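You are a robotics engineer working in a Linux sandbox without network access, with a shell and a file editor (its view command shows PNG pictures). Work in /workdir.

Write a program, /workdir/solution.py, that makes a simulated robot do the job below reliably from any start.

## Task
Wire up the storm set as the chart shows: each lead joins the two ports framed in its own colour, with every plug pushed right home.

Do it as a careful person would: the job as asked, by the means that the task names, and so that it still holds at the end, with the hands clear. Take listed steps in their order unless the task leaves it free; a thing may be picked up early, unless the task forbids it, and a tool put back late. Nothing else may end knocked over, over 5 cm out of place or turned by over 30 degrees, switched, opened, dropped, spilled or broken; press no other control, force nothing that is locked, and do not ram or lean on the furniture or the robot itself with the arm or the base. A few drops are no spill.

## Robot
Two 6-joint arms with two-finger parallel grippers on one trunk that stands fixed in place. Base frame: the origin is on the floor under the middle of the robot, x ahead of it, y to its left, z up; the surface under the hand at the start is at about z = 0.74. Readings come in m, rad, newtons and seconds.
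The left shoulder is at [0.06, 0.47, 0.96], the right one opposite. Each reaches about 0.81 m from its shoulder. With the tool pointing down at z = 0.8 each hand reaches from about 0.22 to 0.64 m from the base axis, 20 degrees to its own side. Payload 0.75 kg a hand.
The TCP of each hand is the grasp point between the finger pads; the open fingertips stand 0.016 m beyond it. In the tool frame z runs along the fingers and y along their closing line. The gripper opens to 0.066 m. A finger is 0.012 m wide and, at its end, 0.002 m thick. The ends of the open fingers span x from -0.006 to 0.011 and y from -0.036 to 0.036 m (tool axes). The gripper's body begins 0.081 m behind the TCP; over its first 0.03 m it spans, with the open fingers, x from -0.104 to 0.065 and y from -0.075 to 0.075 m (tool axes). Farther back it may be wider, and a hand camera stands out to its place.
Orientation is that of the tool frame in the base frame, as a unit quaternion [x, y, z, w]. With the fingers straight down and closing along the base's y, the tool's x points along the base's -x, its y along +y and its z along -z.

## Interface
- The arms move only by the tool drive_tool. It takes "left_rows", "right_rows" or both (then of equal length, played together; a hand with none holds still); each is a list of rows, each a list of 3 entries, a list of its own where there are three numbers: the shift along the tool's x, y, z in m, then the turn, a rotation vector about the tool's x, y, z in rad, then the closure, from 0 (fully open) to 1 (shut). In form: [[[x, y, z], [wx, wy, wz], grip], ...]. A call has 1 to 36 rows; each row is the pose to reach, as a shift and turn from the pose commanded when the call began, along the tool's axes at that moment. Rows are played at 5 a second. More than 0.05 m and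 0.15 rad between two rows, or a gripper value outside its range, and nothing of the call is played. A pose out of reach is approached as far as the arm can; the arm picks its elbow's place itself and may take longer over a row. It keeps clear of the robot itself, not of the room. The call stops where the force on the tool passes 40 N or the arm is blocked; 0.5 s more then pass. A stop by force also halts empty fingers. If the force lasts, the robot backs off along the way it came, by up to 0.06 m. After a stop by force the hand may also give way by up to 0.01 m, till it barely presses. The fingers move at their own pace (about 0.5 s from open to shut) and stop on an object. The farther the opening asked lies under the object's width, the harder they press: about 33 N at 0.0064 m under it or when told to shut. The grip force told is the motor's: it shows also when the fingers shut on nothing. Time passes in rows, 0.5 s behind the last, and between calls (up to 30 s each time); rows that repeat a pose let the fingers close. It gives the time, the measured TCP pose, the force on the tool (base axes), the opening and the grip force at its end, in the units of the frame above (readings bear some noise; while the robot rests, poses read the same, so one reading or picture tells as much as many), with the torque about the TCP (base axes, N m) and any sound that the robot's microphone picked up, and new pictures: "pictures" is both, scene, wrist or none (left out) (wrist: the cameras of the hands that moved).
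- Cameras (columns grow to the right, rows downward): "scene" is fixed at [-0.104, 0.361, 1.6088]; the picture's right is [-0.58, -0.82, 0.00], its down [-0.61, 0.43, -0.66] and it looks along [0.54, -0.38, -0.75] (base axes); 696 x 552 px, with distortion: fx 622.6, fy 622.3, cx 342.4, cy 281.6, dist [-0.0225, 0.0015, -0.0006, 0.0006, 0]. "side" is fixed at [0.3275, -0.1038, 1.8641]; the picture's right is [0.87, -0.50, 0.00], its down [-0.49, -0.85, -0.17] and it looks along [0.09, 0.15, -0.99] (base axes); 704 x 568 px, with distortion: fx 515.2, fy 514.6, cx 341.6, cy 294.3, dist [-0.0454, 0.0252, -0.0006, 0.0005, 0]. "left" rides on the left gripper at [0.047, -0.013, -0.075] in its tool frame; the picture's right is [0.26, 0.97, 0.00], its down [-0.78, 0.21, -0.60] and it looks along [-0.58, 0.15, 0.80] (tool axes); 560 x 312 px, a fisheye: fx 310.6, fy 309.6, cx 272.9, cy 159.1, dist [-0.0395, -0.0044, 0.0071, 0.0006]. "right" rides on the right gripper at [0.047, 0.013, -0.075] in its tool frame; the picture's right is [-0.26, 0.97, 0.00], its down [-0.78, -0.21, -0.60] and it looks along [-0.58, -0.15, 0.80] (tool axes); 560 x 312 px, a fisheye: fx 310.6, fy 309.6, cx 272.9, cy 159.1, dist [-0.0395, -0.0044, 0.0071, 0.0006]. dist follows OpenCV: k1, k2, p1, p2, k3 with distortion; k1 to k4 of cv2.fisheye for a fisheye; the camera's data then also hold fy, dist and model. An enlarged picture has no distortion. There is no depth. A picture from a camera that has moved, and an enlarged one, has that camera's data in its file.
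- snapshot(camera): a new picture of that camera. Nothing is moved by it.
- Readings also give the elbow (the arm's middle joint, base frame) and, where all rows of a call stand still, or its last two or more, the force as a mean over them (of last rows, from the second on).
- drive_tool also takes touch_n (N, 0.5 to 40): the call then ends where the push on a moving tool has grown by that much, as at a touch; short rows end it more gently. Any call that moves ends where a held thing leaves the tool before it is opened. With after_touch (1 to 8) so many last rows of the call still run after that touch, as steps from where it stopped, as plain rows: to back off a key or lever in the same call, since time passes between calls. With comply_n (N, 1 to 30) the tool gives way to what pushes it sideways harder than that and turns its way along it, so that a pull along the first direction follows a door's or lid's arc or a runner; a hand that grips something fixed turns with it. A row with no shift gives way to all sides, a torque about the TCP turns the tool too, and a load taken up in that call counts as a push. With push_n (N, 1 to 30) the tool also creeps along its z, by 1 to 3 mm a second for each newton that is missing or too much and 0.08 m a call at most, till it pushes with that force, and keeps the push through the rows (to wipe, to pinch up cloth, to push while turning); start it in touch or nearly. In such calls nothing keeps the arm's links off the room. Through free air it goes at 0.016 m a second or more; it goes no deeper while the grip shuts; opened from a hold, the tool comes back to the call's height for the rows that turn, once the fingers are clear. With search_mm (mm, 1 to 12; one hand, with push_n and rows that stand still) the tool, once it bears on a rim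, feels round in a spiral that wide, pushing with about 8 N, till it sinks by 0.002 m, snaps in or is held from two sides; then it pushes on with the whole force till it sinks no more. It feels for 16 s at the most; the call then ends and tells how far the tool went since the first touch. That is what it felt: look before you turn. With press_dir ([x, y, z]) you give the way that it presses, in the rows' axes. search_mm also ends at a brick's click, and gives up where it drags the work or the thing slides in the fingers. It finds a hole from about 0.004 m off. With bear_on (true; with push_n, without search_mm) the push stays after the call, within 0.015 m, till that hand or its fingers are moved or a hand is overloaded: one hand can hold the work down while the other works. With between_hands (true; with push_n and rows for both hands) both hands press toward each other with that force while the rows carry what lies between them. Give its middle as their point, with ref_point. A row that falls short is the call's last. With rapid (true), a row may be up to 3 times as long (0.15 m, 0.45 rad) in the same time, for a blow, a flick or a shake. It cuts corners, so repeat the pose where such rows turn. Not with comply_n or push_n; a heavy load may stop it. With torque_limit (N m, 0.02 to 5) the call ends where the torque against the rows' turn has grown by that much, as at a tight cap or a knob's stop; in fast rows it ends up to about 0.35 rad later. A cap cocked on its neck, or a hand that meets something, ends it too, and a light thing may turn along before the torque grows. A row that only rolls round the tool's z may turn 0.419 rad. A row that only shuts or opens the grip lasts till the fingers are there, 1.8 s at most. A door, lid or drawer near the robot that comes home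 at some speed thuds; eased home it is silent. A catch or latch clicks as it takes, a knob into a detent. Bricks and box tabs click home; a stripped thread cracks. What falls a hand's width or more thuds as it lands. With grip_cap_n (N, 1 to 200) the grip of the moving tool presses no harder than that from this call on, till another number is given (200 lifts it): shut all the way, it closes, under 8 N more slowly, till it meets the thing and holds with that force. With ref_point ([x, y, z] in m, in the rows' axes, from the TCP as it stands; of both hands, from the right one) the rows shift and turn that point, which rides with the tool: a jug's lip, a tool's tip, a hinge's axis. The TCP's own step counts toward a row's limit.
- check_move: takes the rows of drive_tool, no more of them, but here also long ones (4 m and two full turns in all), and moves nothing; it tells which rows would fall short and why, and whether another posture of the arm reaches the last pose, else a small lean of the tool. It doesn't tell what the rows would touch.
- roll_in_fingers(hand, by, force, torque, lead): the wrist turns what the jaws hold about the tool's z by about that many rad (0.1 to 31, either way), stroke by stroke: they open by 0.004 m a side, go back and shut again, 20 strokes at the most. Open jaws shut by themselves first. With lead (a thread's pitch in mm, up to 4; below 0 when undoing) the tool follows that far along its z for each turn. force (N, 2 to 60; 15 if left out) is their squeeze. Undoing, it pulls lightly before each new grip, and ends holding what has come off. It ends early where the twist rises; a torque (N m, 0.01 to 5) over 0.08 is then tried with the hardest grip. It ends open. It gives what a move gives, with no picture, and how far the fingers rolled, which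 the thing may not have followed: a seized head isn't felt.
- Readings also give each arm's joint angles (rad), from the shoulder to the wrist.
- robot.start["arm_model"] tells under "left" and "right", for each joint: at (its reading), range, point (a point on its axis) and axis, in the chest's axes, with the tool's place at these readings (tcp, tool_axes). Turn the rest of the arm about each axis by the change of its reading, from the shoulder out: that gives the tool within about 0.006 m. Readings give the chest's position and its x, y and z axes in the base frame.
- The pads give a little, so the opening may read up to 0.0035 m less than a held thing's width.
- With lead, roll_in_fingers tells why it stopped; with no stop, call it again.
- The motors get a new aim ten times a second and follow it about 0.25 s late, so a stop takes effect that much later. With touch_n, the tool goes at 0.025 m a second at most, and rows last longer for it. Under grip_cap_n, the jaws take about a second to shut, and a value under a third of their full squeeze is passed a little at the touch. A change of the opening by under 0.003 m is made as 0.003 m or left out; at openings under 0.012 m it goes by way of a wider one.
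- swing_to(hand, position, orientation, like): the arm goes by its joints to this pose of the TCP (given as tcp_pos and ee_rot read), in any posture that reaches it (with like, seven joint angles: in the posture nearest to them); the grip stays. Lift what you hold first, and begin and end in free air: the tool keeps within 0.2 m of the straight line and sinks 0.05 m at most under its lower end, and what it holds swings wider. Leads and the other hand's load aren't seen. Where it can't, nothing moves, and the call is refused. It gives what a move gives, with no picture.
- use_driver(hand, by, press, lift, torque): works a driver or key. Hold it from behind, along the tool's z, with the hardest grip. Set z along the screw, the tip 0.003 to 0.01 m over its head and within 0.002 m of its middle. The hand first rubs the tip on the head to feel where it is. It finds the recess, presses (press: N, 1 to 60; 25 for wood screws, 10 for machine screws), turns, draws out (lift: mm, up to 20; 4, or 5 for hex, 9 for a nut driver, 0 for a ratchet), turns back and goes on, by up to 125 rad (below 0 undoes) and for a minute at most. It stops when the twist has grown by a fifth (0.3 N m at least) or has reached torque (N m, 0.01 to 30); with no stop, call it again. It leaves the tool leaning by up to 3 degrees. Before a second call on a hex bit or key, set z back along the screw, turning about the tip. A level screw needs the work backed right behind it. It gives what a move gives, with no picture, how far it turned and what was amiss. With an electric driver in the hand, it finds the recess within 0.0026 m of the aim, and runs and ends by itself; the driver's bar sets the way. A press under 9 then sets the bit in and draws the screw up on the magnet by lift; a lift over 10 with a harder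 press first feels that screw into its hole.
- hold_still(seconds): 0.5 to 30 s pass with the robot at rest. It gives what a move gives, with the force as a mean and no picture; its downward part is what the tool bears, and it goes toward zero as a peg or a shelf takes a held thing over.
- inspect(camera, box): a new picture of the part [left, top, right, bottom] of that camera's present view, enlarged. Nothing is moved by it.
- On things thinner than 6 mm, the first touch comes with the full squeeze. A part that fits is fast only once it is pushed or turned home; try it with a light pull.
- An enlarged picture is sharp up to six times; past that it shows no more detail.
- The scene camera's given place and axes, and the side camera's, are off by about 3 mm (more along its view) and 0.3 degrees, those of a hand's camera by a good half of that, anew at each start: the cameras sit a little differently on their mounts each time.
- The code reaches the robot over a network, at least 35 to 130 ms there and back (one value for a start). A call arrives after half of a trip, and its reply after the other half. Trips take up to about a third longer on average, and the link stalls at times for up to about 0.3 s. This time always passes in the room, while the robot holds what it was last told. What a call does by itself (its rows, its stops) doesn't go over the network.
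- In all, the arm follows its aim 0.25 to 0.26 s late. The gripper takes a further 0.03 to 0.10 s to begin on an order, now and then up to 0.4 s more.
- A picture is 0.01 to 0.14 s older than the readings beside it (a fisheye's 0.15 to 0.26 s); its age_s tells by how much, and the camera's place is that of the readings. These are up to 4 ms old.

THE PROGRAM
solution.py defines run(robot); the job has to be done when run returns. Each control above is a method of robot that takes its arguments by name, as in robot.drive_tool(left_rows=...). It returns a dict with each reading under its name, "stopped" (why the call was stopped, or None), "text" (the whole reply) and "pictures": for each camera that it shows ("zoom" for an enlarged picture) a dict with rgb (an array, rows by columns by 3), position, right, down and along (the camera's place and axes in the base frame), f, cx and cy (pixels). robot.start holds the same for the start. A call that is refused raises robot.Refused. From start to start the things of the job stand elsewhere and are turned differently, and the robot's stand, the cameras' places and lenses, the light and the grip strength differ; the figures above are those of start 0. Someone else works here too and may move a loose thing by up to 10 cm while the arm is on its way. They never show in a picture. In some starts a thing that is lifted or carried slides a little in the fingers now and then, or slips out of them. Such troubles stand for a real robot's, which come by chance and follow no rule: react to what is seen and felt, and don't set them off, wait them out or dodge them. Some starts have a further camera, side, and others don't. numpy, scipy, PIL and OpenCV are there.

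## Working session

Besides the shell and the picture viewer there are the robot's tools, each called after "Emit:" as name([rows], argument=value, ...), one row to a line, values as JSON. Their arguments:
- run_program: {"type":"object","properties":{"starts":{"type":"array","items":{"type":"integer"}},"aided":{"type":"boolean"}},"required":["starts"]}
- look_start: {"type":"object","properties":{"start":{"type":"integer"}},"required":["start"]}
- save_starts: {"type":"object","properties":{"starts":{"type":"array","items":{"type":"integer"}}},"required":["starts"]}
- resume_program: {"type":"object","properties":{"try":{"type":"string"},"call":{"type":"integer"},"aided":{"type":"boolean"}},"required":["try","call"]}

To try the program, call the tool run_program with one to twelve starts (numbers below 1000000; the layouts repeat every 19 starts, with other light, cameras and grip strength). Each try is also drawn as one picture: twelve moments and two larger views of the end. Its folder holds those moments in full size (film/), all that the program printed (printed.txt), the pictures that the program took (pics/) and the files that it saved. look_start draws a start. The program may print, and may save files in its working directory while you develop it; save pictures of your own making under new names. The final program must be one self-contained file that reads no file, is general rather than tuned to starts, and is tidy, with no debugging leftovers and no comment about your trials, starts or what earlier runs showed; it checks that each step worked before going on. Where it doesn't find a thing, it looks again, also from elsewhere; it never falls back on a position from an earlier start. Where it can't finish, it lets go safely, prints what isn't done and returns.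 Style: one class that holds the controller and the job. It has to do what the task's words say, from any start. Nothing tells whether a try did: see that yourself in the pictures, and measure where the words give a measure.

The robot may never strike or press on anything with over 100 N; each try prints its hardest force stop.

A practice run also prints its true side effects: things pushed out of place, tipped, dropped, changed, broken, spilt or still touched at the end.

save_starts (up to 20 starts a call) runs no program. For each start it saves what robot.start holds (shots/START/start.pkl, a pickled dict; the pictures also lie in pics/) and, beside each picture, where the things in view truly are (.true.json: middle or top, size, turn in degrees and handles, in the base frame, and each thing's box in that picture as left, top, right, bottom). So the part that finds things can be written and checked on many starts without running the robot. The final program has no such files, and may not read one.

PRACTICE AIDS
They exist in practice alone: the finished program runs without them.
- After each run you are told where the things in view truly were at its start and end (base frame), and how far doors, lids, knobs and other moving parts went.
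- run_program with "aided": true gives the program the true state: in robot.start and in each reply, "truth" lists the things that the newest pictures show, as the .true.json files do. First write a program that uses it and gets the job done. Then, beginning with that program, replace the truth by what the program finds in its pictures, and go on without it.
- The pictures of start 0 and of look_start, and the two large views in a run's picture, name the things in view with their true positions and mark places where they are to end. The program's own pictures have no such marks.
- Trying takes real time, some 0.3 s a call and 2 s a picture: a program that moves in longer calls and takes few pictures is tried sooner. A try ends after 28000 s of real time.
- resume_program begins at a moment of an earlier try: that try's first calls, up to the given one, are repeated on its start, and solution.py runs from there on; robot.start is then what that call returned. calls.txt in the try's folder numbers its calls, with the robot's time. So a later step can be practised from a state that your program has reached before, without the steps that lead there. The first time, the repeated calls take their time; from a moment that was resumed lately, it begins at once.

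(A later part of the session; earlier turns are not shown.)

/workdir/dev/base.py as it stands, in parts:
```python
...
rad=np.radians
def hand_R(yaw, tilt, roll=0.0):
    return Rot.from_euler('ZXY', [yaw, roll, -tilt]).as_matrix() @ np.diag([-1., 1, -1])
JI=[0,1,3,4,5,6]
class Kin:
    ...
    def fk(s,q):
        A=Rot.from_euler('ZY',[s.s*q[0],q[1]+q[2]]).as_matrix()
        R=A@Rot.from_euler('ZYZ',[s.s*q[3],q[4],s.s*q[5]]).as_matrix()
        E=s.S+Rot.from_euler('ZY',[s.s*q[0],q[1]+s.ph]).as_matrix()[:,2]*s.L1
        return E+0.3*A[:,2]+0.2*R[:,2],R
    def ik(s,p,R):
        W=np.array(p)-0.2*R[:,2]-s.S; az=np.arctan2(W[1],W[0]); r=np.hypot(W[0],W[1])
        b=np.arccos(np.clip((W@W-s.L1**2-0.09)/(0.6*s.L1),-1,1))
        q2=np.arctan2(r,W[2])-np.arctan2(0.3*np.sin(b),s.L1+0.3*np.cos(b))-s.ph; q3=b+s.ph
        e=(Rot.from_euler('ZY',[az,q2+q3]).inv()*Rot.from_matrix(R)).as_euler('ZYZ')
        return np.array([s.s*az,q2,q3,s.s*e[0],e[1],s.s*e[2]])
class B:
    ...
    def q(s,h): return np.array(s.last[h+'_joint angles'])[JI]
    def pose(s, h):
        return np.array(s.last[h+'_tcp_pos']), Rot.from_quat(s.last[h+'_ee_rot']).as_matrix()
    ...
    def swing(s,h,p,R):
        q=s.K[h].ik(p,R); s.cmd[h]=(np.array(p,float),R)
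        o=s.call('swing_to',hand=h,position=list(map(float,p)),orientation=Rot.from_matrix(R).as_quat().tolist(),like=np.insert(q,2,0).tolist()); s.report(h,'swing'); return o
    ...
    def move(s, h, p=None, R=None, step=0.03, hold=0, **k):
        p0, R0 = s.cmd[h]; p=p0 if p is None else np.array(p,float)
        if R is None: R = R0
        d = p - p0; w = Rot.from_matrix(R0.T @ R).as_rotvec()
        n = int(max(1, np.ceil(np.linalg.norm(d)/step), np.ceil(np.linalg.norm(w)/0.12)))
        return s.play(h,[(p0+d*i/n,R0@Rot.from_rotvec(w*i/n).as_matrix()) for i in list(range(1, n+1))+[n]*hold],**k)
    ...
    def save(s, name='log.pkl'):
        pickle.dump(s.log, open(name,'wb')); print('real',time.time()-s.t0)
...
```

```bash
cd /workdir; cat > dev/b1.py <<'E'
import sys; sys.path.insert(0,'/workdir/dev')
from base import *
import matplotlib
E
python3 -c "import matplotlib" ; cat > dev/b1.py <<'E'
import sys; sys.path.insert(0,'/workdir/dev')
from base import *
L=pickle.load(open('/workdir/runs/006_start0/log.pkl','rb'))
rows=[]
for h in ('left','right'):
    K=Kin(h)
    for i in range(3,73):
        o=L[i]; q=np.array(o[h+'_joint angles'])[JI]; qp=np.array(L[i-1][h+'_joint angles'])[JI]
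        c=K.ik(*o['cmd'][h]); cp=K.ik(*L[i-1]['cmd'][h]); p,R=K.fk(q)
        rad_=np.array([np.cos(K.s*q[0]),np.sin(K.s*q[0]),0])
        J=np.array([(K.fk(q+1e-6*e)[0]-p)/1e-6 for e in np.eye(6)]).T
        rows.append(dict(h=h,i=i,q=q,dq=q-qp,dc=c-cp,lag=q-c,g=[np.sin(q[1]+K.ph),np.sin(q[1]+q[2]),R[:,2]@rad_],tau=J.T@o[h+'_contact_force'],T=o[h+'_torque'],J=J))
for r in rows[:40]: print(r['i'],r['q'].round(2),(r['dc']*1e3).round(0),(r['dq']*1e3).round(0),(r['lag']*1e3).round(1))
for j in range(6):
    for sg in (1,-1):
        S=[r for r in rows if r['dq'][j]*sg>0.008]
        A=np.array([[1]+r['g'] for r in S]); y=np.array([r['lag'][j] for r in S])*1e3
        co=np.linalg.lstsq(A,y,rcond=None)[0]; print(j,sg,len(S),'mean %.1f sd %.1f'%(y.mean(),y.std()),co,'res %.1f'%(y-A@co).std())
pickle.dump(rows,open('/tmp/rows.pkl','wb'))
E
python3 dev/b1.py
```

```text
3 [ 0.02 -0.26  2.1  -0.1   1.04  0.33] [-683.   -5.  -19.  156.  -16. -474.] [-679.   -1.  -14.  152.  -12. -468.] [ 5.6 29.   7.3 -0.6  4.6  3.5]
4 [ 0.03 -0.23  2.12 -0.07  1.06  0.3 ] [ 20.  50.  35.  30.  30. -30.] [ 10.  24.  24.  29.  19. -31.] [-4.4  3.  -3.7 -1.6 -6.4  2.5]
5 [ 0.04 -0.22  2.13 -0.06  1.07  0.29] [ 6. 15. 10.  9.  9. -9.] [ 9. 16. 11.  9.  9. -9.] [-1.4  4.  -3.2 -1.6 -6.4  2.5]
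6 [ 0.06 -0.24  2.12 -0.09  1.1   0.26] [ 20. -50. -35. -30.  30. -30.] [ 21. -21. -14. -23.  28. -24.] [-0.4 33.  17.8  5.4 -8.4  8.5]
7 [ 0.07 -0.26  2.11 -0.1   1.11  0.26] [  6. -15. -10.  -9.   9.  -9.] [  7. -18. -14. -15.  14.  -9.] [ 0.6 30.  14.3 -0.6 -3.4  8.5]
8 [-0.04 -0.36  2.12 -0.05  1.    0.1 ] [-120. -101.   27.   61. -116. -148.] [-115. -103.   12.   54. -109. -150.] [ 6.1 28.4 -0.9 -7.3  3.9  6.7]
9 [-0.07 -0.34  2.1  -0.01  0.97  0.13] [-20.  50. -35.  30. -30.  30.] [-21.  21. -16.  35. -31.  22.] [ 5.1 -0.6 18.1 -2.3  2.9 -1.3]
10 [-0.07 -0.32  2.09 -0.01  0.96  0.13] [ -6.  15. -10.   9.  -9.   9.] [ -6.  14. -10.   5. -12.   7.] [ 5.1 -1.6 18.6 -6.3 -0.1 -3.3]
11 [-0.07 -0.34  2.05 -0.02  0.94  0.16] [ 20. -50. -35. -30. -30.  30.] [  6. -17. -44. -14. -21.  23.] [ -8.9  31.4   9.6   9.7   8.9 -10.3]
12 [-0.06 -0.36  2.04 -0.04  0.94  0.17] [  6. -15. -10.  -9.  -9.   9.] [  8. -16. -14. -14.  -6.  14.] [-6.9 30.4  6.1  4.7 11.9 -5.3]
13 [ 0.41  0.11  1.62 -0.13  1.23  0.59] [ 472.  497. -425.  -97.  307.  429.] [ 470.  464. -417.  -96.  290.  422.] [ -8.5  -2.2  14.3   5.5  -5.6 -12.1]
14 [ 0.4   0.1   1.63 -0.16  1.26  0.57] [-20. -50.  35. -30.  30. -30.] [-12.  -8.  16. -30.  37. -21.] [-0.5 39.8 -4.7  5.5  1.4 -3.1]
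15 [ 0.39  0.08  1.64 -0.17  1.27  0.56] [ -6. -15.  11.  -9.   9.  -9.] [ -7. -16.  10.  -7.   9.  -7.] [-1.5 38.8 -5.2  7.5  1.4 -1.1]
16 [ 0.41  0.03  1.63 -0.2   1.3   0.59] [ 20. -50. -35. -30.  30.  30.] [ 17. -54. -14. -27.  24.  23.] [-4.5 34.8 15.8 10.5 -4.6 -8.1]
17 [ 0.42  0.01  1.62 -0.21  1.31  0.6 ] [  6. -15. -11.  -9.   9.   9.] [  7. -14. -14. -13.  14.  16.] [-3.5 35.8 12.3  6.5  0.4 -1.1]
18 [ 0.04 -0.22  2.   -0.02  1.2   0.09] [-381. -225.  402.  196. -111. -507.] [-380. -230.  389.  189. -106. -511.] [-2.2 30.7 -1.  -0.7  5.  -5. ]
19 [ 0.05 -0.19  1.98 -0.04  1.18  0.07] [ 20.  50. -35. -30. -30. -30.] [ 14.  22. -24. -26. -28. -27.] [-8.2  2.7 10.   3.3  7.  -2. ]
20 [ 0.06 -0.18  1.97 -0.05  1.16  0.05] [  6.  15. -11.  -9.  -9.  -9.] [  5.  16. -11.  -4. -11. -14.] [-9.2  3.7  9.5  8.3  5.  -7. ]
21 [ 0.07 -0.2   1.99 -0.08  1.19  0.02] [ 20. -50.  35. -30.  30. -30.] [ 17. -19.  18. -30.  25. -29.] [-12.2  34.7  -7.5   8.3   0.   -6. ]
22 [ 0.09 -0.22  2.   -0.09  1.2   0.02] [  6. -15.  11.  -9.   9.  -9.] [ 13. -18.  14. -15.   8.  -2.] [-5.2 31.7 -4.   2.3 -1.   1. ]
23 [ 0.13 -0.16  1.96 -0.05  1.11  0.17] [ 46.  82. -62.  49. -92. 159.] [ 45.  51. -45.  47. -90. 152.] [-6.5  0.4 13.  -0.1  1.4 -6.3]
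24 [ 0.12 -0.18  1.92 -0.07  1.13  0.15] [-20. -50. -35. -30.  30. -30.] [-14. -18. -34. -25.  22. -23.] [-0.5 32.4 14.   4.9 -6.6  0.7]
25 [ 0.11 -0.2   1.92 -0.09  1.14  0.15] [ -6. -15. -10.  -9.   9.  -9.] [ -4. -19.  -5. -14.   9.  -3.] [ 1.5 28.4 19.5 -0.1 -6.6  6.7]
26 [ 0.1  -0.18  1.93 -0.06  1.18  0.17] [-20.  50.  35.  30.  30.  30.] [-15.  19.  12.  25.  37.  24.] [ 6.5 -2.6 -3.5 -5.1  0.4  0.7]
27 [ 0.09 -0.17  1.94 -0.05  1.18  0.18] [-6. 15. 10.  9.  9.  9.] [-9. 16. 14. 12.  7.  5.] [ 3.5 -1.6  0.  -2.1 -1.6 -3.3]
28 [ 0.59  0.19  1.49 -0.14  1.28  0.63] [ 511.  348. -468.  -96.  103.  459.] [ 503.  354. -452.  -89.  101.  458.] [-4.6  4.2 15.8  4.5 -4.  -4.6]
29 [ 0.61  0.18  1.46 -0.17  1.32  0.66] [ 20. -50. -35. -30.  30.  30.] [ 22. -13. -35. -30.  33.  29.] [-2.6 41.2 15.8  4.5 -1.  -5.6]
30 [ 0.62  0.16  1.45 -0.18  1.32  0.68] [  6. -15. -10.  -9.   9.   9.] [  6. -16.  -8.  -8.   9.  12.] [-2.6 40.2 18.3  5.5 -1.  -2.6]
31 [ 0.64  0.11  1.46 -0.15  1.35  0.65] [ 20. -50.  35.  30.  30. -30.] [ 15. -51.  14.  22.  29. -27.] [-7.6 39.2 -2.7 -2.5 -2.   0.4]
32 [ 0.64  0.09  1.48 -0.14  1.36  0.64] [  6. -15.  10.   9.   9.  -9.] [  6. -15.  14.  11.   9.  -7.] [-7.6 39.2  0.8 -0.5 -2.   2.4]
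33 [-0.03 -0.32  2.14 -0.05  0.98  0.14] [-684. -397.  664.   94. -386. -505.] [-669. -416.  668.   89. -382. -503.] [ 7.7 20.1  4.7 -5.   1.7  4.9]
34 [-0.01 -0.37  2.17 -0.03  1.01  0.11] [ 20. -50.  35.  30.  30. -30.] [ 14. -45.  28.  26.  30. -26.] [ 1.7 25.1 -2.3 -9.   1.7  8.9]
35 [-0.01 -0.38  2.18 -0.01  1.02  0.1 ] [  6. -15.  10.   9.   9.  -9.] [  4. -12.   7.  14.  10. -14.] [-0.3 28.1 -5.8 -4.   2.7  3.9]
36 [-0.03 -0.43  2.16 -0.04  1.05  0.07] [-20. -50. -35. -30.  30. -30.] [-18. -49. -19. -24.  28. -30.] [ 1.7 29.1 10.2  2.   0.7  3.9]
37 [-0.03 -0.45  2.15 -0.04  1.06  0.05] [ -6. -15. -10.  -9.   9.  -9.] [ -5. -18. -11.  -6.   7. -17.] [ 2.7 26.1  9.7  5.  -1.3 -4.1]
38 [ 0.21 -0.07  1.92 -0.31  0.8   0.58] [ 244.  402. -241. -268. -263.  524.] [ 242.  375. -235. -270. -257.  527.] [ 0.4 -0.9 15.3  3.3  4.4 -0.8]
39 [ 0.2  -0.09  1.94 -0.35  0.82  0.56] [-20. -50.  35. -30.  30. -30.] [-12. -15.  22. -35.  23. -13.] [ 8.4 34.1  2.3 -1.7 -2.6 16.2]
40 [ 0.19 -0.11  1.95 -0.35  0.83  0.54] [ -6. -15.  10.  -9.   9.  -9.] [-10. -19.  16.  -2.   4. -22.] [ 4.4 30.1  7.8  5.3 -7.6  3.2]
41 [ 0.17 -0.09  1.93 -0.38  0.81  0.52] [-20.  50. -35. -30. -30. -30.] [-19.  19. -24. -28. -13. -26.] [ 5.4 -0.9 18.8  7.3  9.4  7.2]
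42 [ 0.16 -0.07  1.92 -0.39  0.8   0.51] [ -6.  15. -10.  -9.  -9.  -9.] [ -7.  15. -13. -12. -10. -11.] [ 4.4 -0.9 16.3  4.3  8.4  5.2]
0 1 52 mean -4.5 sd 3.2 [-5.9006 -1.1882 -0.039   6.8933] res 3.1
0 -1 47 mean 4.1 sd 3.7 [ 6.733  -6.6595 -1.2081 -2.3251] res 3.5
1 1 60 mean 0.7 sd 3.0 [-3.872   2.924   6.463  -7.8747] res 2.8
1 -1 75 mean 30.7 sd 6.4 [ 5.1477 21.6609 25.2489  3.2623] res 3.5
2 1 61 mean -2.3 sd 3.4 [-7.2991  1.5936  4.0163  5.2715] res 3.3
2 -1 75 mean 13.4 sd 4.6 [ 0.346   4.5904 12.344   4.921 ] res 4.3
3 1 47 mean -1.6 sd 3.8 [-3.4913  8.2569  1.0104 -0.9868] res 3.5
3 -1 72 mean 6.0 sd 5.3 [11.5392 10.4939 -8.1267 -1.0991] res 4.7
4 1 66 mean -3.5 sd 3.7 [-6.6637  3.8017  2.3892  2.2102] res 3.7
4 -1 61 mean 4.8 sd 3.3 [-1.2105 -0.5576  5.5205  4.2748] res 3.2
5 1 50 mean -5.5 sd 6.8 [ -7.9185 -15.5406  11.4149 -16.369 ] res 6.4
5 -1 65 mean 1.5 sd 6.7 [-6.4032 -8.1563  6.6342 12.9178] res 6.0Traceback (most recent call last):
  File "<string>", line 1, in <module>
    import matplotlib
ModuleNotFoundError: No module named 'matplotlib'
```

```bash
cd /workdir; cat > dev/b2.py <<'E'
import sys; sys.path.insert(0,'/workdir/dev')
from base import *
L=pickle.load(open('/workdir/runs/006_start0/log.pkl','rb'))
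for h in ('left','right'):
    K=Kin(h); D=[]
    for i in range(3,73):
        o=L[i]; q=np.array(o[h+'_joint angles'])[JI]
        q2=K.ik(np.array(o[h+'_tcp_pos']),Rot.from_quat(o[h+'_ee_rot']).as_matrix()); D.append(q2-q)
        c=K.ik(*o['cmd'][h])
        if i<25 and h=='left': print(i,((q2-q)*1e3).round(1),((q2-c)*1e3).round(1),o[h+'_contact_force'],o[h+'_torque'], o['time_s'])
    print(np.mean(D,0)*1e3,np.std(D,0)*1e3)
print(L[10]['text'])
E
python3 dev/b2.py
```

```text
3 [-0.2 -1.1 -0.3 -1.8 -1.4  2.3] [ 5.4 27.9  7.  -2.4  3.3  5.8] [-0.7, -0.4, -1.3] [0.02, 0.09, -0.02] 5.1
4 [ 0.4 -0.5 -0.1 -0.1 -1.  -0.7] [-4.   2.4 -3.8 -1.8 -7.3  1.7] [0.4, 1.1, 1.4] [0.02, -0.06, 0.0] 5.9
5 [ 0.1 -0.6  0.2  1.3 -2.   0.7] [-1.2  3.4 -3.1 -0.3 -8.4  3.1] [0.0, 1.3, 1.8] [0.0, -0.12, -0.01] 6.6
6 [-0.9 -0.6 -1.7  0.3  0.3 -0.2] [-1.2 32.4 16.1  5.7 -8.1  8.2] [1.0, 0.4, -2.8] [-0.03, -0.1, 0.0] 7.4
7 [ 1.6  0.5 -0.3 -2.2  0.3  2.9] [ 2.3 30.5 14.  -2.9 -3.1 11.3] [0.8, -1.2, -3.3] [-0.05, -0.12, 0.02] 8.1
8 [-1.  -0.6 -1.4  1.   2.3 -1.3] [ 5.1 27.9 -2.3 -6.3  6.2  5.4] [4.9, 0.6, 0.7] [0.03, 0.12, -0.01] 10.5
9 [ 0.9 -0.5 -0.3 -2.3 -0.3  3.7] [ 6.  -1.1 17.8 -4.6  2.6  2.4] [-5.0, -0.9, -1.6] [0.07, 0.13, -0.04] 11.3
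10 [ 1.5 -0.2 -0.3 -0.9 -0.6  1.2] [ 6.6 -1.8 18.3 -7.2 -0.7 -2. ] [-4.3, -1.1, -0.3] [0.03, 0.12, -0.02] 12.2
11 [ 0.2 -0.8 -1.4 -1.1  1.2  0.7] [-8.7 30.6  8.2  8.6 10.1 -9.6] [1.1, 0.4, -2.5] [-0.05, 0.1, -0.02] 13.1
12 [ 0.8 -2.3  2.  -1.9 -1.4  1.8] [-6.1 28.1  8.2  2.8 10.5 -3.5] [0.9, -0.1, -1.6] [-0.01, 0.11, -0.04] 13.9
13 [-1.4  0.6 -0.9  1.6  1.  -1.2] [ -9.9  -1.6  13.4   7.1  -4.6 -13.3] [-4.5, 2.3, -1.9] [-0.09, -0.05, 0.03] 15.9
14 [ 0.2 -3.   2.2 -0.  -2.5  0.8] [-0.4 36.8 -2.5  5.5 -1.1 -2.2] [5.4, -3.2, 0.2] [-0.09, -0.11, 0.01] 16.6
15 [ 0.3 -0.7  1.   0.3 -1.4 -0.7] [-1.2 38.1 -4.2  7.7  0.  -1.8] [5.3, -2.8, 0.5] [-0.08, -0.12, 0.03] 17.4
16 [ 0.2 -0.2  0.2 -1.5  1.   1.3] [-4.3 34.7 16.   9.  -3.6 -6.7] [1.1, 0.1, -3.0] [-0.07, -0.08, -0.03] 18.1
17 [-0.6  0.6 -1.3  0.5  0.  -0.6] [-4.2 36.4 11.1  7.   0.4 -1.6] [0.0, -0.2, -2.5] [-0.04, -0.11, -0.03] 18.9
18 [-0.7 -2.   0.6  0.2 -2.3  0.9] [-2.8 28.8 -0.3 -0.5  2.7 -4. ] [4.5, -1.0, 0.6] [0.02, 0.07, 0.02] 21.4
19 [ 0.1  0.1 -0.4 -1.9 -0.   1.3] [-8.1  2.8  9.7  1.5  7.  -0.7] [-4.4, 0.6, -1.7] [-0.03, 0.11, 0.03] 22.2
20 [ 0.2 -0.7  0.6  0.4 -0.4  1.2] [-9.   3.  10.1  8.7  4.6 -5.8] [-4.5, 1.5, -2.0] [-0.05, 0.08, -0.01] 22.9
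21 [ 0.2  1.  -2.5  1.8  2.1 -1.3] [-11.9  35.7 -10.   10.2   2.1  -7.2] [6.0, -0.2, 0.1] [-0.05, -0.11, 0.01] 23.7
22 [-1.1 -1.4 -0.3  1.7  1.4 -1.7] [-6.3 30.3 -4.3  4.   0.4 -0.7] [4.4, 0.1, 0.7] [-0.05, -0.06, 0.0] 24.5
23 [-0.4 -0.2 -0.   1.5 -1.3 -2.8] [-6.9  0.2 13.   1.4  0.1 -9.1] [-2.3, 0.2, -0.6] [0.07, 0.09, 0.01] 26.2
24 [-0.3 -1.   1.5  2.3  0.5 -0. ] [-0.8 31.3 15.5  7.2 -6.1  0.7] [-0.5, 0.5, -3.7] [-0.06, -0.1, -0.01] 27.0
[-0.0779 -0.5194 -0.1641  0.156  -0.0607  0.5663] [0.8461 0.9219 1.107  1.2187 1.3178 1.4127]
[ 0.3181 -0.7945  0.0425 -0.4426  0.5233  1.0049] [1.0473 0.8409 1.0673 1.9911 1.3339 2.2442]
time_s: 12.2
left_tcp_pos: [0.3941, 0.4949, 1.0215]
left_ee_rot: [-0.099, 0.974, -0.003, 0.205]
left_contact_force: [-4.3, -1.1, -0.3]
left_torque: [0.03, 0.12, -0.02]
left_gripper_width: 0.0659
left_gripper_force: 0.1
left_joint angles: [-0.072, -0.325, 0.0, 2.093, -0.007, 0.962, 0.134]
left_elbow: [0.0211, 0.4672, 1.2629]
right_tcp_pos: [0.3356, -0.1813, 0.8788]
right_ee_rot: [0.035, 0.994, 0.014, 0.098]
right_contact_force: [-3.7, -3.4, -0.1]
right_torque: [0.06, -0.01, -0.03]
right_gripper_width: 0.0659
right_gripper_force: 0.0
right_joint angles: [0.878, 0.209, 0.0, 1.95, -0.185, 0.848, 1.059]
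right_elbow: [0.1371, -0.3769, 1.2409]
left joints allow a turn about the tool's z of: [3.142, -2.793]
right joints allow a turn about the tool's z of: [1.92, -4.014]
chest position: [0.0, -0.0003, 0.9601]
chest axes: [[1.0, 0.0, 0.0], [0.0, 1.0, 0.0], [0.0, 0.0, 1.0]]
```

```bash
cd /workdir; cat > dev/b3.py <<'E'
import sys; sys.path.insert(0,'/workdir/dev')
from base import *
L=pickle.load(open('/workdir/runs/006_start0/log.pkl','rb'))
def jac(K,q):
    p,R=K.fk(q); return np.array([np.r_[K.fk(q+1e-6*e)[0]-p,Rot.from_matrix(K.fk(q+1e-6*e)[1]@R.T).as_rotvec()]/1e-6 for e in np.eye(6)]).T
for h in ('left','right'):
    K=Kin(h); A=[];T=[];G=[];Js=[];DQ=[]
    for i in range(3,73):
        o=L[i]; q=K.ik(np.array(o[h+'_tcp_pos']),Rot.from_quat(o[h+'_ee_rot']).as_matrix()); c=K.ik(*o['cmd'][h]); J=jac(K,q)
        R=K.fk(q)[1]; rad_=np.array([np.cos(K.s*q[0]),np.sin(K.s*q[0]),0])
        A.append(q-c); T.append(J.T@np.r_[o[h+'_contact_force'],o[h+'_torque']]); G.append([1,np.sin(q[1]+K.ph),np.sin(q[1]+q[2]),R[:,2]@rad_]); Js.append(J)
    A,T,G=map(np.array,(A,T,G)); Rs=[]
    for j in range(6):
        X=np.c_[T[:,j],G if j in(1,2,4) else G[:,:1]]; co=np.linalg.lstsq(X,A[:,j]*1e3,rcond=None)[0]; r=A[:,j]*1e3-X@co; Rs.append(r)
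        print(h,j,'kp %.1f'%(1e3/co[0]),co[1:],'res %.2f'%r.std(),'ac %.2f'%np.corrcoef(r[1:],r[:-1])[0,1],'|tau| %.2f sd %.2f'%(abs(T[:,j]).mean(),abs(T[:,j]).std()))
    Rs=np.array(Rs).T; C=np.array([J@r for J,r in zip(Js,Rs)])
    print(np.corrcoef(Rs.T).round(2)); print('cart',C.std(0)); 
    if h=='left': print(np.c_[T[:24].round(2),Rs[:24].round(1)])
E
python3 dev/b3.py
```

```text
left 0 kp 183.4 [-1.7331] res 5.22 ac 0.50 |tau| 0.22 sd 0.16
left 1 kp 92.2 [-172.0058   -4.8928  197.7517  -16.2094] res 14.23 ac 0.19 |tau| 0.57 sd 0.41
left 2 kp 178.7 [-59.4791   2.2217  63.5255  12.6592] res 4.62 ac 0.14 |tau| 1.23 sd 0.49
left 3 kp 506.2 [3.0084] res 5.23 ac 0.47 |tau| 0.11 sd 0.09
left 4 kp 589.7 [  9.4731   5.4409 -13.6986  16.9348] res 4.79 ac 0.29 |tau| 0.62 sd 0.49
left 5 kp 28.7 [-1.0469] res 6.37 ac 0.50 |tau| 0.02 sd 0.02
[[ 1.   -0.21  0.14 -0.57  0.    0.65]
 [-0.21  1.    0.27  0.23  0.03 -0.02]
 [ 0.14  0.27  1.   -0.14 -0.58  0.19]
 [-0.57  0.23 -0.14  1.    0.03 -0.65]
 [ 0.    0.03 -0.58  0.03  1.   -0.07]
 [ 0.65 -0.02  0.19 -0.65 -0.07  1.  ]]
cart [ 1.3364  1.5407  6.4878  7.6063 15.0424  4.7537]
[[  0.14   0.49   0.72   0.07   0.28  -0.03   6.4    7.9   -1.9   -5.5    2.5    7.9 ]
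 [ -0.34  -0.49  -0.62  -0.23  -0.17  -0.    -0.4   -5.2   -3.5   -4.3   -6.5    2.8 ]
 [ -0.39  -0.67  -0.67  -0.25  -0.16  -0.     2.6   -0.9   -1.5   -2.8   -7.2    4.3 ]
 [ -0.13   0.77   0.51  -0.02  -0.2    0.01   1.2   10.    10.2    2.7   -6.7    8.9 ]
 [  0.34   0.91   0.7    0.3   -0.19   0.04   2.1    5.2    6.4   -6.5   -1.8   11.  ]
 [ -0.07   0.19  -1.33  -0.11  -0.85  -0.03   7.3    8.6   -2.1   -9.1    6.3    7.4 ]
 [  0.22   0.34   1.94   0.02   1.18  -0.07   6.5  -21.2   -0.6   -7.6   -1.3    5.8 ]
 [  0.28  -0.05   1.29   0.09   0.94  -0.03   6.8  -17.3    3.5  -10.4   -4.5    0.2 ]
 [ -0.09   1.07   0.84  -0.     0.14   0.    -6.4    2.    -5.6    5.6    6.8   -8.6 ]
 [  0.1    0.76   0.57   0.03   0.12  -0.04  -4.9    2.6   -4.8   -0.3    6.8   -1.2 ]
 [ -0.29   0.47   1.77   0.07   0.99   0.05  -6.6  -25.5   -2.9    4.    -7.1  -14.1 ]
 [  0.53   0.09  -1.71   0.16  -1.38   0.04  -1.5   16.5    1.3    2.1    1.2   -2.5 ]
 [  0.39  -0.03  -1.75   0.09  -1.34   0.06  -1.6   18.8   -0.2    4.6    2.4   -2.7 ]
 [ -0.15   1.19   0.7    0.04  -0.18  -0.    -1.8    0.9    5.4    5.9   -3.5   -5.6 ]
 [  0.11   0.9    0.72   0.12  -0.04  -0.01  -3.     5.6    0.1    3.7    0.1   -0.4 ]
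 [  0.26   0.08  -1.31   0.14  -0.84   0.02  -2.5    9.2    2.6   -3.7    5.5   -3.6 ]
 [ -0.19   0.47   1.82  -0.01   1.04   0.03  -5.3  -20.5   -5.4   -1.5    6.1   -0.7 ]
 [ -0.45   0.55   1.94  -0.15   1.05  -0.    -4.8  -20.8   -5.6    6.     3.5   -4.6 ]
 [ -0.     0.12  -1.72  -0.02  -1.3    0.02 -10.2   16.    -4.9    7.2    5.5   -7.  ]
 [ -0.08  -0.09  -1.43  -0.07  -0.95   0.01  -4.1   12.5   -0.8    1.2    3.4   -0.1 ]
 [  0.01   0.2    0.9   -0.03   0.58  -0.01  -5.2  -18.8    2.4   -1.5   -1.2   -7.8 ]
 [ -0.15   1.17   1.32   0.01   0.2    0.01   1.7    0.2    1.6    4.2   -7.     1.4 ]
 [  0.23   0.98   0.96   0.25   0.04   0.05   3.7   -3.2    7.1   -3.5   -7.6    6.5 ]
 [ -0.14  -0.68  -0.75  -0.12  -0.2    0.     8.7  -13.4   -5.1   -7.1   -0.     1.9 ]]
right 0 kp 162.0 [0.4235] res 5.19 ac 0.62 |tau| 0.22 sd 0.16
right 1 kp 63.4 [14.3993 -4.3253 -8.959  19.46  ] res 11.39 ac 0.21 |tau| 0.46 sd 0.35
right 2 kp 170.4 [-1.5613  0.2385  6.4493  5.2979] res 5.06 ac 0.42 |tau| 1.08 sd 0.46
right 3 kp 220.9 [3.2865] res 6.35 ac 0.20 |tau| 0.12 sd 0.09
right 4 kp 240.4 [-5.1953  1.6235  4.1839  9.2175] res 5.47 ac 0.54 |tau| 0.50 sd 0.35
right 5 kp 637.4 [-0.7262] res 7.76 ac 0.35 |tau| 0.03 sd 0.02
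[[ 1.   -0.23 -0.14 -0.45  0.33  0.58]
 [-0.23  1.    0.11 -0.06  0.04  0.11]
 [-0.14  0.11  1.   -0.04 -0.44  0.06]
 [-0.45 -0.06 -0.04  1.    0.13 -0.8 ]
 [ 0.33  0.04 -0.44  0.13  1.   -0.01]
 [ 0.58  0.11  0.06 -0.8  -0.01  1.  ]]
cart [1.4701 1.9745 4.345  9.3477 9.9004 5.004 ]
```

```bash
cd /workdir; cat > dev/b4.py <<'E'
import sys; sys.path.insert(0,'/workdir/dev')
from base import *
L=pickle.load(open('/workdir/runs/006_start0/log.pkl','rb'))
def jac(K,q):
    p,R=K.fk(q); return np.array([np.r_[K.fk(q+1e-6*e)[0]-p,Rot.from_matrix(K.fk(q+1e-6*e)[1]@R.T).as_rotvec()]/1e-6 for e in np.eye(6)]).T
rd=lambda K,h,o:K.ik(np.array(o[h+'_tcp_pos']),Rot.from_quat(o[h+'_ee_rot']).as_matrix())
A=[];S=[];G=[];Js=[];DC=[]
for h in ('left','right'):
    K=Kin(h)
    for i in range(3,73):
        o=L[i]; q=rd(K,h,o); c=K.ik(*o['cmd'][h]); J=jac(K,q)
        R=K.fk(q)[1]; rad_=np.array([np.cos(K.s*q[0]),np.sin(K.s*q[0]),0])
        d=c-K.ik(*L[i-1]['cmd'][h])
        A.append(q-c); S.append(np.sign(d)); G.append([1,np.sin(q[1]+K.ph),np.sin(q[1]+q[2]),R[:,2]@rad_]); Js.append(J); DC.append(o['cmd'][h][0]-L[i-1]['cmd'][h][0])
A,S,G=map(np.array,(A,S,G)); Rs=[]
for j in range(6):
    g=G if j in(1,2) else G[:,:1]; X=np.c_[g,g*S[:,j:j+1]]; co=np.linalg.lstsq(X,A[:,j]*1e3,rcond=None)[0]; r=A[:,j]*1e3-X@co; Rs.append(r); print(j,co,r.std())
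Rs=np.array(Rs).T; C=np.array([J@r for J,r in zip(Js,Rs)]); print(np.corrcoef(Rs.T).round(2)); print(C.std(0))
print(np.c_[C[:45].round(1),(np.array(DC)[:45]*1e3).round(0)])
print([np.corrcoef(C[1:,k],C[:-1,k])[0,1].round(2) for k in range(6)])
E
python3 dev/b4.py
```

```text
0 [-0.1338 -4.2397] 3.587316943077891
1 [-2.4545 13.6189 18.9316 -3.8238 -6.3123 -9.5908 -7.2418 -5.3092] 3.3568776977819477
2 [-3.0106  2.8287  7.2534  6.4491 -3.8006 -1.732  -4.0593 -0.1047] 3.977889024857503
3 [ 2.2745 -4.0156] 4.35206006089776
4 [ 1.0829 -4.4165] 3.6747989136127392
5 [-1.2927 -3.4292] 6.273405229181028
[[ 1.   -0.28  0.17 -0.51  0.01  0.72]
 [-0.28  1.   -0.59  0.04  0.13 -0.15]
 [ 0.17 -0.59  1.   -0.18 -0.61  0.27]
 [-0.51  0.04 -0.18  1.    0.16 -0.79]
 [ 0.01  0.13 -0.61  0.16  1.   -0.2 ]
 [ 0.72 -0.15  0.27 -0.79 -0.2   1.  ]]
[0.8962 0.9365 0.983  2.6843 2.9048 2.5678]
[[   2.1   -0.4    2.2   -0.6   -8.8    1.8   53.   182.     4. ]
 [   1.2   -0.2   -0.1   -0.1   -3.2   -1.1  -14.   -11.   -29. ]
 [   1.1   -1.3   -0.6   -1.7   -2.5   -2.    -5.    -3.    -8. ]
 [  -0.    -0.9   -2.3   -0.4    2.8    2.3    3.    -1.    26. ]
 [  -0.2   -0.4   -1.1    7.4    2.9   -0.1    1.    -0.     8. ]
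 [   0.1    0.5   -0.2    3.3    1.6    1.2    8.    26.    28. ]
 [  -0.4   -0.2   -1.4   -0.1    1.5    4.1   17.     2.    -1. ]
 [   0.1    0.1   -1.     4.4   -1.9   -1.1    5.     1.    -0. ]
 [   0.7    1.2    0.8   -0.1    2.     0.4    9.    -1.    34. ]
 [   0.5    1.2    1.7    2.9   -0.1    2.6    2.    -1.    10. ]
 [   1.1    1.9    2.    -1.3   -5.1   -2.9   52.  -176.   -57. ]
 [   0.3    2.1   -0.1    2.6    2.2    0.4  -10.    20.     9. ]
 [   0.5    1.9   -0.3    0.8    3.9    2.3   -3.     6.     3. ]
 [  -0.6   -0.3   -0.4   -1.7    1.9   -1.8   -2.    -1.    32. ]
 [  -0.    -0.2    0.4   -0.7    1.5    3.6   -1.    -0.    10. ]
 [  -0.     2.    -0.6   -0.3   -0.6    1.1  -69.   118.   -56. ]
 [   0.7    2.1    0.5    5.2   -0.2   -0.    17.    -2.    -3. ]
 [   1.1    1.     0.3   -1.    -1.5   -2.7    5.    -1.    -1. ]
 [   1.1    1.7    0.2   -1.8    5.    -0.4  -17.     0.     4. ]
 [  -0.2    1.1    0.1    3.     3.3   -1.    -5.     0.     1. ]
 [   1.2    0.1    0.5   -2.9   -5.7   -1.3   35.   -29.    -3. ]
 [   0.3    1.5   -0.8   -0.5    0.2    3.5    1.    13.    29. ]
 [  -0.7    1.5   -0.4    4.4   -2.4    4.5   -0.     4.     9. ]
 [  -0.4   -0.2    1.2    1.2   -1.5    3.1  -10.     3.   -32. ]
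 [  -1.1    0.2    0.3   -0.2   -0.7    1.7   -4.     1.    -9. ]
 [   0.6    0.6   -1.2    2.2    1.8   -0.5   50.  -211.    16. ]
 [  -0.6   -0.    -1.     2.7    3.    -2.8   -3.    -1.    34. ]
 [  -0.9    0.3   -1.6    2.4    3.7    2.7   -1.    -0.    10. ]
 [   0.9    0.8    0.1    0.7   -0.4    3.3  -22.    -1.     7. ]
 [   0.1    1.5   -1.3    2.9    5.3    4.5   -7.    -0.     2. ]
 [  -1.1   -1.     0.     1.6   -5.1   -1.5  -36.   254.   -68. ]
 [  -1.    -0.5    0.4    4.7    0.8    1.4  -17.   -12.     1. ]
 [  -0.5   -0.5    0.5    0.6    4.1   -2.2   -5.    -3.     0. ]
 [   0.4    1.1    0.2    2.9    2.6    3.7   -1.    11.    26. ]
 [   0.2    0.9    0.8    0.7    0.6   -1.4   -1.     3.     8. ]
 [  -0.2   -1.9   -0.1    1.3   -0.7   -2.3  134.   -64.   -22. ]
 [  -0.5   -0.5   -0.7   -0.8   -0.8    6.2  -14.    17.     6. ]
 [  -1.6    0.3   -1.9   -0.7   -0.2   -0.8   -4.     5.     2. ]
 [  -1.5   -0.2   -1.3   -1.7    4.8    3.9   18.     8.    -3. ]
 [  -0.3    0.2   -0.7   -0.     3.4    2.1    5.     2.    -1. ]
 [  -3.1   -1.2    0.4   -3.5    2.8    3.4  -21.  -210.   -23. ]
 [  -0.2    0.     0.2    3.6    2.6    0.3   16.     8.    38. ]
 [   0.7    0.2    0.9    0.5   -1.4   -0.1    4.     3.    12. ]
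 [  -0.3   -0.6    1.5   -2.8   -2.7    4.2    9.    12.   -34. ]
 [   0.3   -0.3    0.4    3.3   -0.7   -0.6    2.     4.   -10. ]]
[np.float64(0.32), np.float64(0.59), np.float64(0.42), np.float64(-0.0), np.float64(0.14), np.float64(0.08)]
```

```bash
cd /workdir; cat > solution.py <<'E'
import sys; sys.path.insert(0,'/workdir/dev')
from base import *
def run(robot):
    b=B(robot); h='left'
    try:
        R=hand_R(0,rad(30)); A=np.array([0.36,0.25,0.86]); b.swing(h,A,R)
        def rep(t): p,Rm=b.pose(h); print(t,((p-b.cmd[h][0])*1e3).round(1),(Rot.from_matrix(Rm@R.T).as_rotvec()*1e3).round(0),(p*1e3).round(1),b.last['time_s'])
        for k in range(5):
            b.move(h,A+[0.04,0,0],R,quiet=True); rep('fwd')
            b.move(h,A,R,quiet=True); rep('back')
        b.move(h,A+[0.04,0,0],R,quiet=True); rep('fwd')
        for k in range(8): b.move(h,quiet=True); rep('hold')
        for k in range(20): b.move(h,b.cmd[h][0]+[0.001,0,0],R,quiet=True); rep('1mm')
        for k in range(6): b.move(h,b.cmd[h][0]+[0.004,0,0],R,quiet=True); rep('4mm')
        for k in range(5): b.move(h,b.cmd[h][0]+[0.004,0,0],R,quiet=True,step=0.0005); rep('4mm slow')
    finally: b.save()
E
```

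```text
(no output)
```

Emit:
run_program(starts=[0], aided=true)

```text
start 0: the program ran to its end; ended at 50 s after 51 calls; force stops 0; side effects: none; picture: runs/007_start0/film.png
truly, at the start (base frame, m): yellow lead middle [0.476, 0.256, 0.743]; yellow round plug middle [0.474, 0.404, 0.747], turned 1.0 degrees; yellow round plug middle [0.478, 0.108, 0.747], turned -179.0 degrees; red lead middle [0.326, 0.181, 0.743]; red round plug middle [0.343, 0.328, 0.747], turned -6.0 degrees; red round plug middle [0.31, 0.033, 0.747], turned 174.0 degrees; white lead middle [0.47, -0.193, 0.744]; white flat plug middle [0.428, -0.022, 0.747], turned 10.0 degrees; white round plug middle [0.497, -0.367, 0.747], turned 180.0 degrees; blue lead middle [0.467, -0.168, 0.743]; blue flat plug middle [0.494, 0.016, 0.747], turned -5.0 degrees; blue round plug middle [0.443, -0.352, 0.747], turned 178.0 degrees; green lead middle [0.356, -0.196, 0.743]; green flat plug middle [0.354, 0.007, 0.747], turned 0.0 degrees; green round plug middle [0.357, -0.399, 0.747], turned -180.0 degrees
truly, at the end (base frame, m): yellow lead middle [0.476, 0.256, 0.743]; yellow round plug middle [0.474, 0.404, 0.747], turned 1.0 degrees; yellow round plug middle [0.478, 0.108, 0.747], turned -179.0 degrees; red lead middle [0.326, 0.181, 0.743]; red round plug middle [0.343, 0.328, 0.747], turned -6.0 degrees; red round plug middle [0.31, 0.033, 0.747], turned 174.0 degrees; white lead middle [0.47, -0.193, 0.744]; white flat plug middle [0.428, -0.022, 0.747], turned 10.0 degrees; white round plug middle [0.497, -0.367, 0.747], turned 180.0 degrees; blue lead middle [0.467, -0.168, 0.743]; blue flat plug middle [0.494, 0.016, 0.747], turned -5.0 degrees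; blue round plug middle [0.443, -0.352, 0.747], turned 178.0 degrees; green lead middle [0.356, -0.196, 0.743]; green flat plug middle [0.354, 0.007, 0.747], turned 0.0 degrees; green round plug middle [0.357, -0.399, 0.747], turned -180.0 degrees; wiring chart middle [0.807, 0.091, 0.928], turned -78.0 degrees
12.4] [20. 26.  3.] [359.8 252.3 847.6] 11.5
fwd [-5.3  4.1 -4.3] [15. 12. -0.] [394.7 254.1 855.7] 12.4
hold [-4.3  4.  -4.2] [12. 12.  1.] [395.7 254.  855.8] 13.2
hold [-4.1  3.8 -4.1] [12. 12.  1.] [395.9 253.8 855.9] 13.9
hold [-3.9  3.7 -4. ] [12. 12.  1.] [396.1 253.7 856. ] 14.7
hold [-3.5  3.5 -4. ] [10. 12.  1.] [396.5 253.5 856. ] 15.4
hold [-3.3  3.3 -4. ] [10. 12.  1.] [396.7 253.3 856. ] 16.2
hold [-3.2  3.2 -3.9] [10. 12.  3.] [396.8 253.2 856.1] 16.9
hold [-3.   3.2 -3.9] [10. 10.  3.] [397.  253.2 856.1] 17.7
hold [-3.   3.5 -3.8] [10. 10.  3.] [397.  253.5 856.2] 18.4
1mm [-4.1  3.3 -4.9] [10. 12.  1.] [396.9 253.3 855.1] 19.2
1mm [-4.3  3.4 -4.6] [13. 14. -1.] [397.7 253.4 855.4] 19.9
1mm [-4.5  2.9 -4. ] [10. 14.  1.] [398.5 252.9 856. ] 20.7
1mm [-4.6  3.1 -4.3] [10. 14.  1.] [399.4 253.1 855.7] 21.4
1mm [-4.   3.  -4.8] [10. 14.  1.] [401.  253.  855.2] 22.2
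1mm [-4.3  3.2 -5. ] [12. 14.  1.] [401.7 253.2 855. ] 22.9
1mm [-3.9  2.  -4. ] [ 8. 12.  0.] [403.1 252.  856. ] 23.7
1mm [-3.9  1.8 -4.3] [10. 12.  1.] [404.1 251.8 855.7] 24.4
1mm [-4.7  1.6 -4.2] [ 8. 12.  0.] [404.3 251.6 855.8] 25.2
1mm [-4.   2.3 -4.5] [11. 12. -1.] [406.  252.3 855.5] 25.9
1mm [-4.1  2.5 -4.3] [13. 12. -1.] [406.9 252.5 855.7] 26.7
1mm [-4.2  2.4 -4.4] [13. 12. -1.] [407.8 252.4 855.6] 27.5
1mm [-4.3  2.5 -4. ] [11. 14. -1.] [408.7 252.5 856. ] 28.2
1mm [-4.4  2.2 -4.1] [11. 14. -1.] [409.6 252.2 855.9] 29.0
1mm [-4.5  2.  -3.5] [ 8. 14.  0.] [410.5 252.  856.5] 29.7
1mm [-4.2  1.7 -4.3] [11. 14. -1.] [411.8 251.7 855.7] 30.5
1mm [-4.1  1.3 -3.8] [ 8. 14.  0.] [412.9 251.3 856.2] 31.2
1mm [-4.3  2.4 -3.9] [10. 14.  1.] [413.7 252.4 856.1] 32.0
1mm [-3.4  1.8 -3.4] [ 9. 14. -2.] [415.6 251.8 856.6] 32.7
1mm [-3.5  1.5 -4. ] [ 8. 14.  0.] [416.5 251.5 856. ] 33.5
4mm [-4.   1.4 -3.5] [ 9. 14. -2.] [420.  251.4 856.5] 34.2
4mm [-3.7  2.5 -3.9] [13. 14. -1.] [424.3 252.5 856.1] 35.0
4mm [-3.3  2.5 -4.1] [10. 14.  1.] [428.7 252.5 855.9] 35.7
4mm [-3.4  2.8 -4.2] [11. 16. -1.] [432.6 252.8 855.8] 36.5
4mm [-3.8  1.2 -3.7] [ 6. 14. -0.] [436.2 251.2 856.3] 37.2
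4mm [-3.9  1.3 -3.9] [ 9. 14. -2.] [440.1 251.3 856.1] 38.0
4mm slow [-4.1  3.  -5.1] [13. 16. -1.] [443.9 253.  854.9] 40.4
4mm slow [-3.8  1.5 -4.5] [ 8. 14.  0.] [448.2 251.5 855.5] 42.7
4mm slow [-3.4  1.7 -4.3] [ 8. 14.  0.] [452.6 251.7 855.7] 45.1
4mm slow [-4.9  1.8 -3.8] [ 8. 14.  0.] [455.1 251.8 856.2] 47.4
4mm slow [-3.8  1.9 -4.5] [ 9. 14. -2.] [460.2 251.9 855.5] 49.8
real 68.4790415763855
```

```bash
cd /workdir; cat runs/004_start0/calls.txt | head -40; python3 - <<'E'
import pickle,numpy as np
np.set_printoptions(precision=4,suppress=True)
L=pickle.load(open('/workdir/runs/003_start0/log.pkl','rb'))
for i in range(12,len(L)): print(i,L[i]['call'][0],L[i]['cmd']['left'][0],L[i].get('left_tcp_pos'),L[i].get('time_s'))
L=pickle.load(open('/workdir/runs/004_start0/log.pkl','rb'))
for i in range(1,len(L)): print(i,L[i]['call'][0],L[i]['call'][1].get('box'),L[i]['call'][1].get('camera'),L[i]['cmd']['left'][0],L[i].get('left_tcp_pos'),L[i].get('time_s'))
E
cat runs/004_start0/printed.txt | head -30; ls runs/004_start0
```

```text
1 1.9 s swing_to
2 3.7 s swing_to
3 4.7 s drive_tool
4 4.7 s inspect
5 5.5 s drive_tool
6 5.6 s inspect
7 8.0 s drive_tool
8 8.1 s inspect
9 8.1 s inspect
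10 9.7 s drive_tool
11 9.7 s inspect
12 10.7 s drive_tool
13 10.8 s inspect
14 12.4 s swing_to
15 13.6 s drive_tool
16 13.7 s inspect
17 16.3 s swing_to
18 17.3 s swing_to
19 18.2 s drive_tool
20 18.3 s inspect
21 21.6 s drive_tool
22 21.6 s inspect
23 24.2 s drive_tool
24 24.2 s inspect
25 26.7 s drive_tool
26 26.8 s inspect
27 29.3 s drive_tool
28 29.3 s inspect
29 31.0 s drive_tool
30 31.1 s inspect
31 32.6 s drive_tool
32 32.6 s inspect
33 33.1 s inspect
34 50.6 s drive_tool
35 51.7 s hold_still
36 51.7 s inspect
37 52.1 s inspect
12 drive_tool [0.3424 0.322  0.7974] [0.3376, 0.3254, 0.8081] 10.7
13 inspect [0.3424 0.322  0.7974] None None
14 swing_to [0.42 0.28 0.81] [0.4158, 0.2824, 0.7957] 12.4
15 drive_tool [0.47  0.24  0.785] [0.4662, 0.2442, 0.781] 13.6
16 inspect [0.47  0.24  0.785] None None
17 swing_to [0.47  0.24  0.785] [0.4679, 0.2429, 0.7804] 16.3
18 snapshot [0.47  0.24  0.785] None None
19 snapshot [0.47  0.24  0.785] None None
20 inspect [0.47  0.24  0.785] None None
1 swing_to None None [0.465 0.25  0.795] [0.4597, 0.2519, 0.7765] 17.3
2 drive_tool None None [0.465 0.25  0.795] [0.4594, 0.2522, 0.7766] 18.2
3 inspect [155, 50, 391, 286] left [0.465 0.25  0.795] None None
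4 drive_tool None None [0.4731 0.2496 0.8127] [0.464, 0.2536, 0.7922] 21.6
5 inspect [155, 50, 391, 286] left [0.4731 0.2496 0.8127] None None
6 drive_tool None None [0.4841 0.2469 0.8145] [0.4753, 0.2514, 0.8001] 24.2
7 inspect [155, 50, 391, 286] left [0.4841 0.2469 0.8145] None None
8 drive_tool None None [0.4922 0.2471 0.8061] [0.4876, 0.2492, 0.8011] 26.7
9 inspect [155, 50, 391, 286] left [0.4922 0.2471 0.8061] None None
10 drive_tool None None [0.4915 0.2491 0.7958] [0.4898, 0.2497, 0.7935] 29.3
11 inspect [155, 50, 391, 286] left [0.4915 0.2491 0.7958] None None
12 drive_tool None None [0.4918 0.2511 0.7925] [0.491, 0.2504, 0.7905] 31.0
13 inspect [155, 50, 391, 286] left [0.4918 0.2511 0.7925] None None
14 drive_tool None None [0.4931 0.2526 0.7923] [0.492, 0.2521, 0.7903] 32.6
15 inspect [155, 50, 391, 286] left [0.4931 0.2526 0.7923] None None
16 inspect [250, 145, 350, 245] right [0.4931 0.2526 0.7923] None None
17 drive_tool None None [0.4931 0.2526 0.7923] [0.4963, 0.2526, 0.7821] 50.6
18 hold_still None None [0.4931 0.2526 0.7923] [0.4962, 0.2547, 0.7817] 51.7
19 inspect [155, 50, 391, 286] left [0.4931 0.2526 0.7923] None None
20 inspect [250, 145, 350, 245] right [0.4931 0.2526 0.7923] None None
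1 swing l cmd [0.465 0.25  0.795] err [ -5.3   1.9 -18.5] dq [  2.  44.  -8.  19.  -0. -16.] F [4.2, -3.2, -3.8] w 0.0127 33.7  t 17.3
2  l cmd [0.465 0.25  0.795] err [ -5.6   2.2 -18.4] dq [  2.  44.  -6.  19.  -0. -16.] F [3.2, -3.0, -2.9] w 0.0127 32.9  t 18.2
   tip-port [-30.12   1.27 -16.58] ang [ 3.34 -1.28 -2.08] | hand [-1.37  1.33 17.67] [27.83 -0.38  1.69] sg 0.72 | port [0.5227 0.2538 0.7796] [-0.4   0.08  1.68] 1071
4  l cmd [0.4731 0.2496 0.8127] err [ -9.1   4.  -20.5] dq [  5.  39.  10. -13.   1.  12.] F [1.1, -1.2, -3.0] w 0.0127 32.6  t 21.6
   tip-port [-27.04   3.39  -1.68] ang [0.3  0.58 0.17] | hand [-0.73  1.13 16.79] [28.39 -0.15  1.31] sg 0.50 | port [0.5226 0.2531 0.7801] [-0.47  0.01  1.57] 640
6  l cmd [0.4841 0.2469 0.8145] err [ -8.8   4.5 -14.4] dq [ 1. 20. 17.  5. -1. -5.] F [-2.0, 1.5, -0.1] w 0.0127 32.7  t 24.2
   tip-port [-19.17  -0.08   8.05] ang [-1.08  0.86  0.57] | hand [ 1.4   0.2  13.09] [29.8   0.24  0.75] sg 0.39 | port [0.5226 0.2524 0.78  ] [-0.56  0.29  1.44] 511
8  l cmd [0.4922 0.2471 0.8061] err [-4.6  2.1 -5. ] dq [ 0.  6.  9.  9.  3. -5.] F [-3.7, 1.9, 1.8] w 0.0127 33.1  t 26.7
   tip-port [-6.32 -2.26 10.19] ang [-1.18 -1.31  0.24] | hand [ 1.32  0.26 13.31] [29.27  0.31  0.32] sg 0.33 | port [0.5231 0.2525 0.78  ] [-0.52  0.1   1.55] 551
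10  l cmd [0.4915 0.2491 0.7958] err [-1.7  0.6 -2.3] dq [ 3.  5.  0. 11.  7. -7.] F [0.3, -0.1, 3.1] w 0.0127 33.0  t 29.3
   tip-port [-4.41 -2.01  3.21] ang [-0.98 -1.45  0.29] | hand [ 1.48  0.21 13.08] [29.52  0.36  0.64] sg 0.37 | port [0.5228 0.2529 0.7799] [-0.51  0.1   1.58] 478
12  l cmd [0.4918 0.2511 0.7925] err [-0.8 -0.7 -2. ] dq [ 4.  6. -4.  3.  6.  0.] F [0.5, -0.4, 1.0] w 0.0127 33.0  t 31.0
   tip-port [-3.3  -1.49  0.22] ang [-0.95 -1.25  0.32] | hand [ 1.52  0.18 12.94] [29.94  0.47  0.81] sg 0.32 | port [0.5228 0.2528 0.7798] [-0.5   0.13  1.61] 460
14  l cmd [0.4931 0.2526 0.7923] err [-1.1 -0.5 -2. ] dq [ 4.  7. -3.  2.  7.  2.] F [-1.0, 0.8, 1.4] w 0.0127 32.8  t 32.6
   tip-port [-2.39  0.57 -0.16] ang [-0.75 -1.33  0.47] | hand [ 1.5   0.19 12.99] [29.81  0.49  0.97] sg 0.37 | port [0.523  0.2528 0.7798] [-0.51  0.11  1.57] 523
time_s: 50.6
left_tcp_pos: [0.4963, 0.2526, 0.7821]
left_ee_rot: [-0.001, 0.968, -0.013, 0.25]
left_contact_force: [-9.5, -5.2, -1.3]
left_mean force: [-12.62, 0.98, 0.26]
left_torque: [-0.22, 0.09, -0.15]
left_gripper_width: 0.0127
left_gripper_force: 32.8
left_joint angles: [0.559, 0.546, 0.0, 1.892, -0.764, 0.346, 1.239]
left_elbow: [0.2351, 0.3611, 1.186]
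right_tcp_pos: [0.4164, 0.047, 0.7888]
right_ee_rot: [-0.594, 0.712, 0.245, 0.282]
right_contact_force: [-1.3, -1.1, 1.6]
right_mean force: [-0.88, -0.97, 1.09]
right_torque: [0.0, 0.0, -0.03]
calls.txt
film
film.png
log.pkl
pics
printed.txt
solution.py
```

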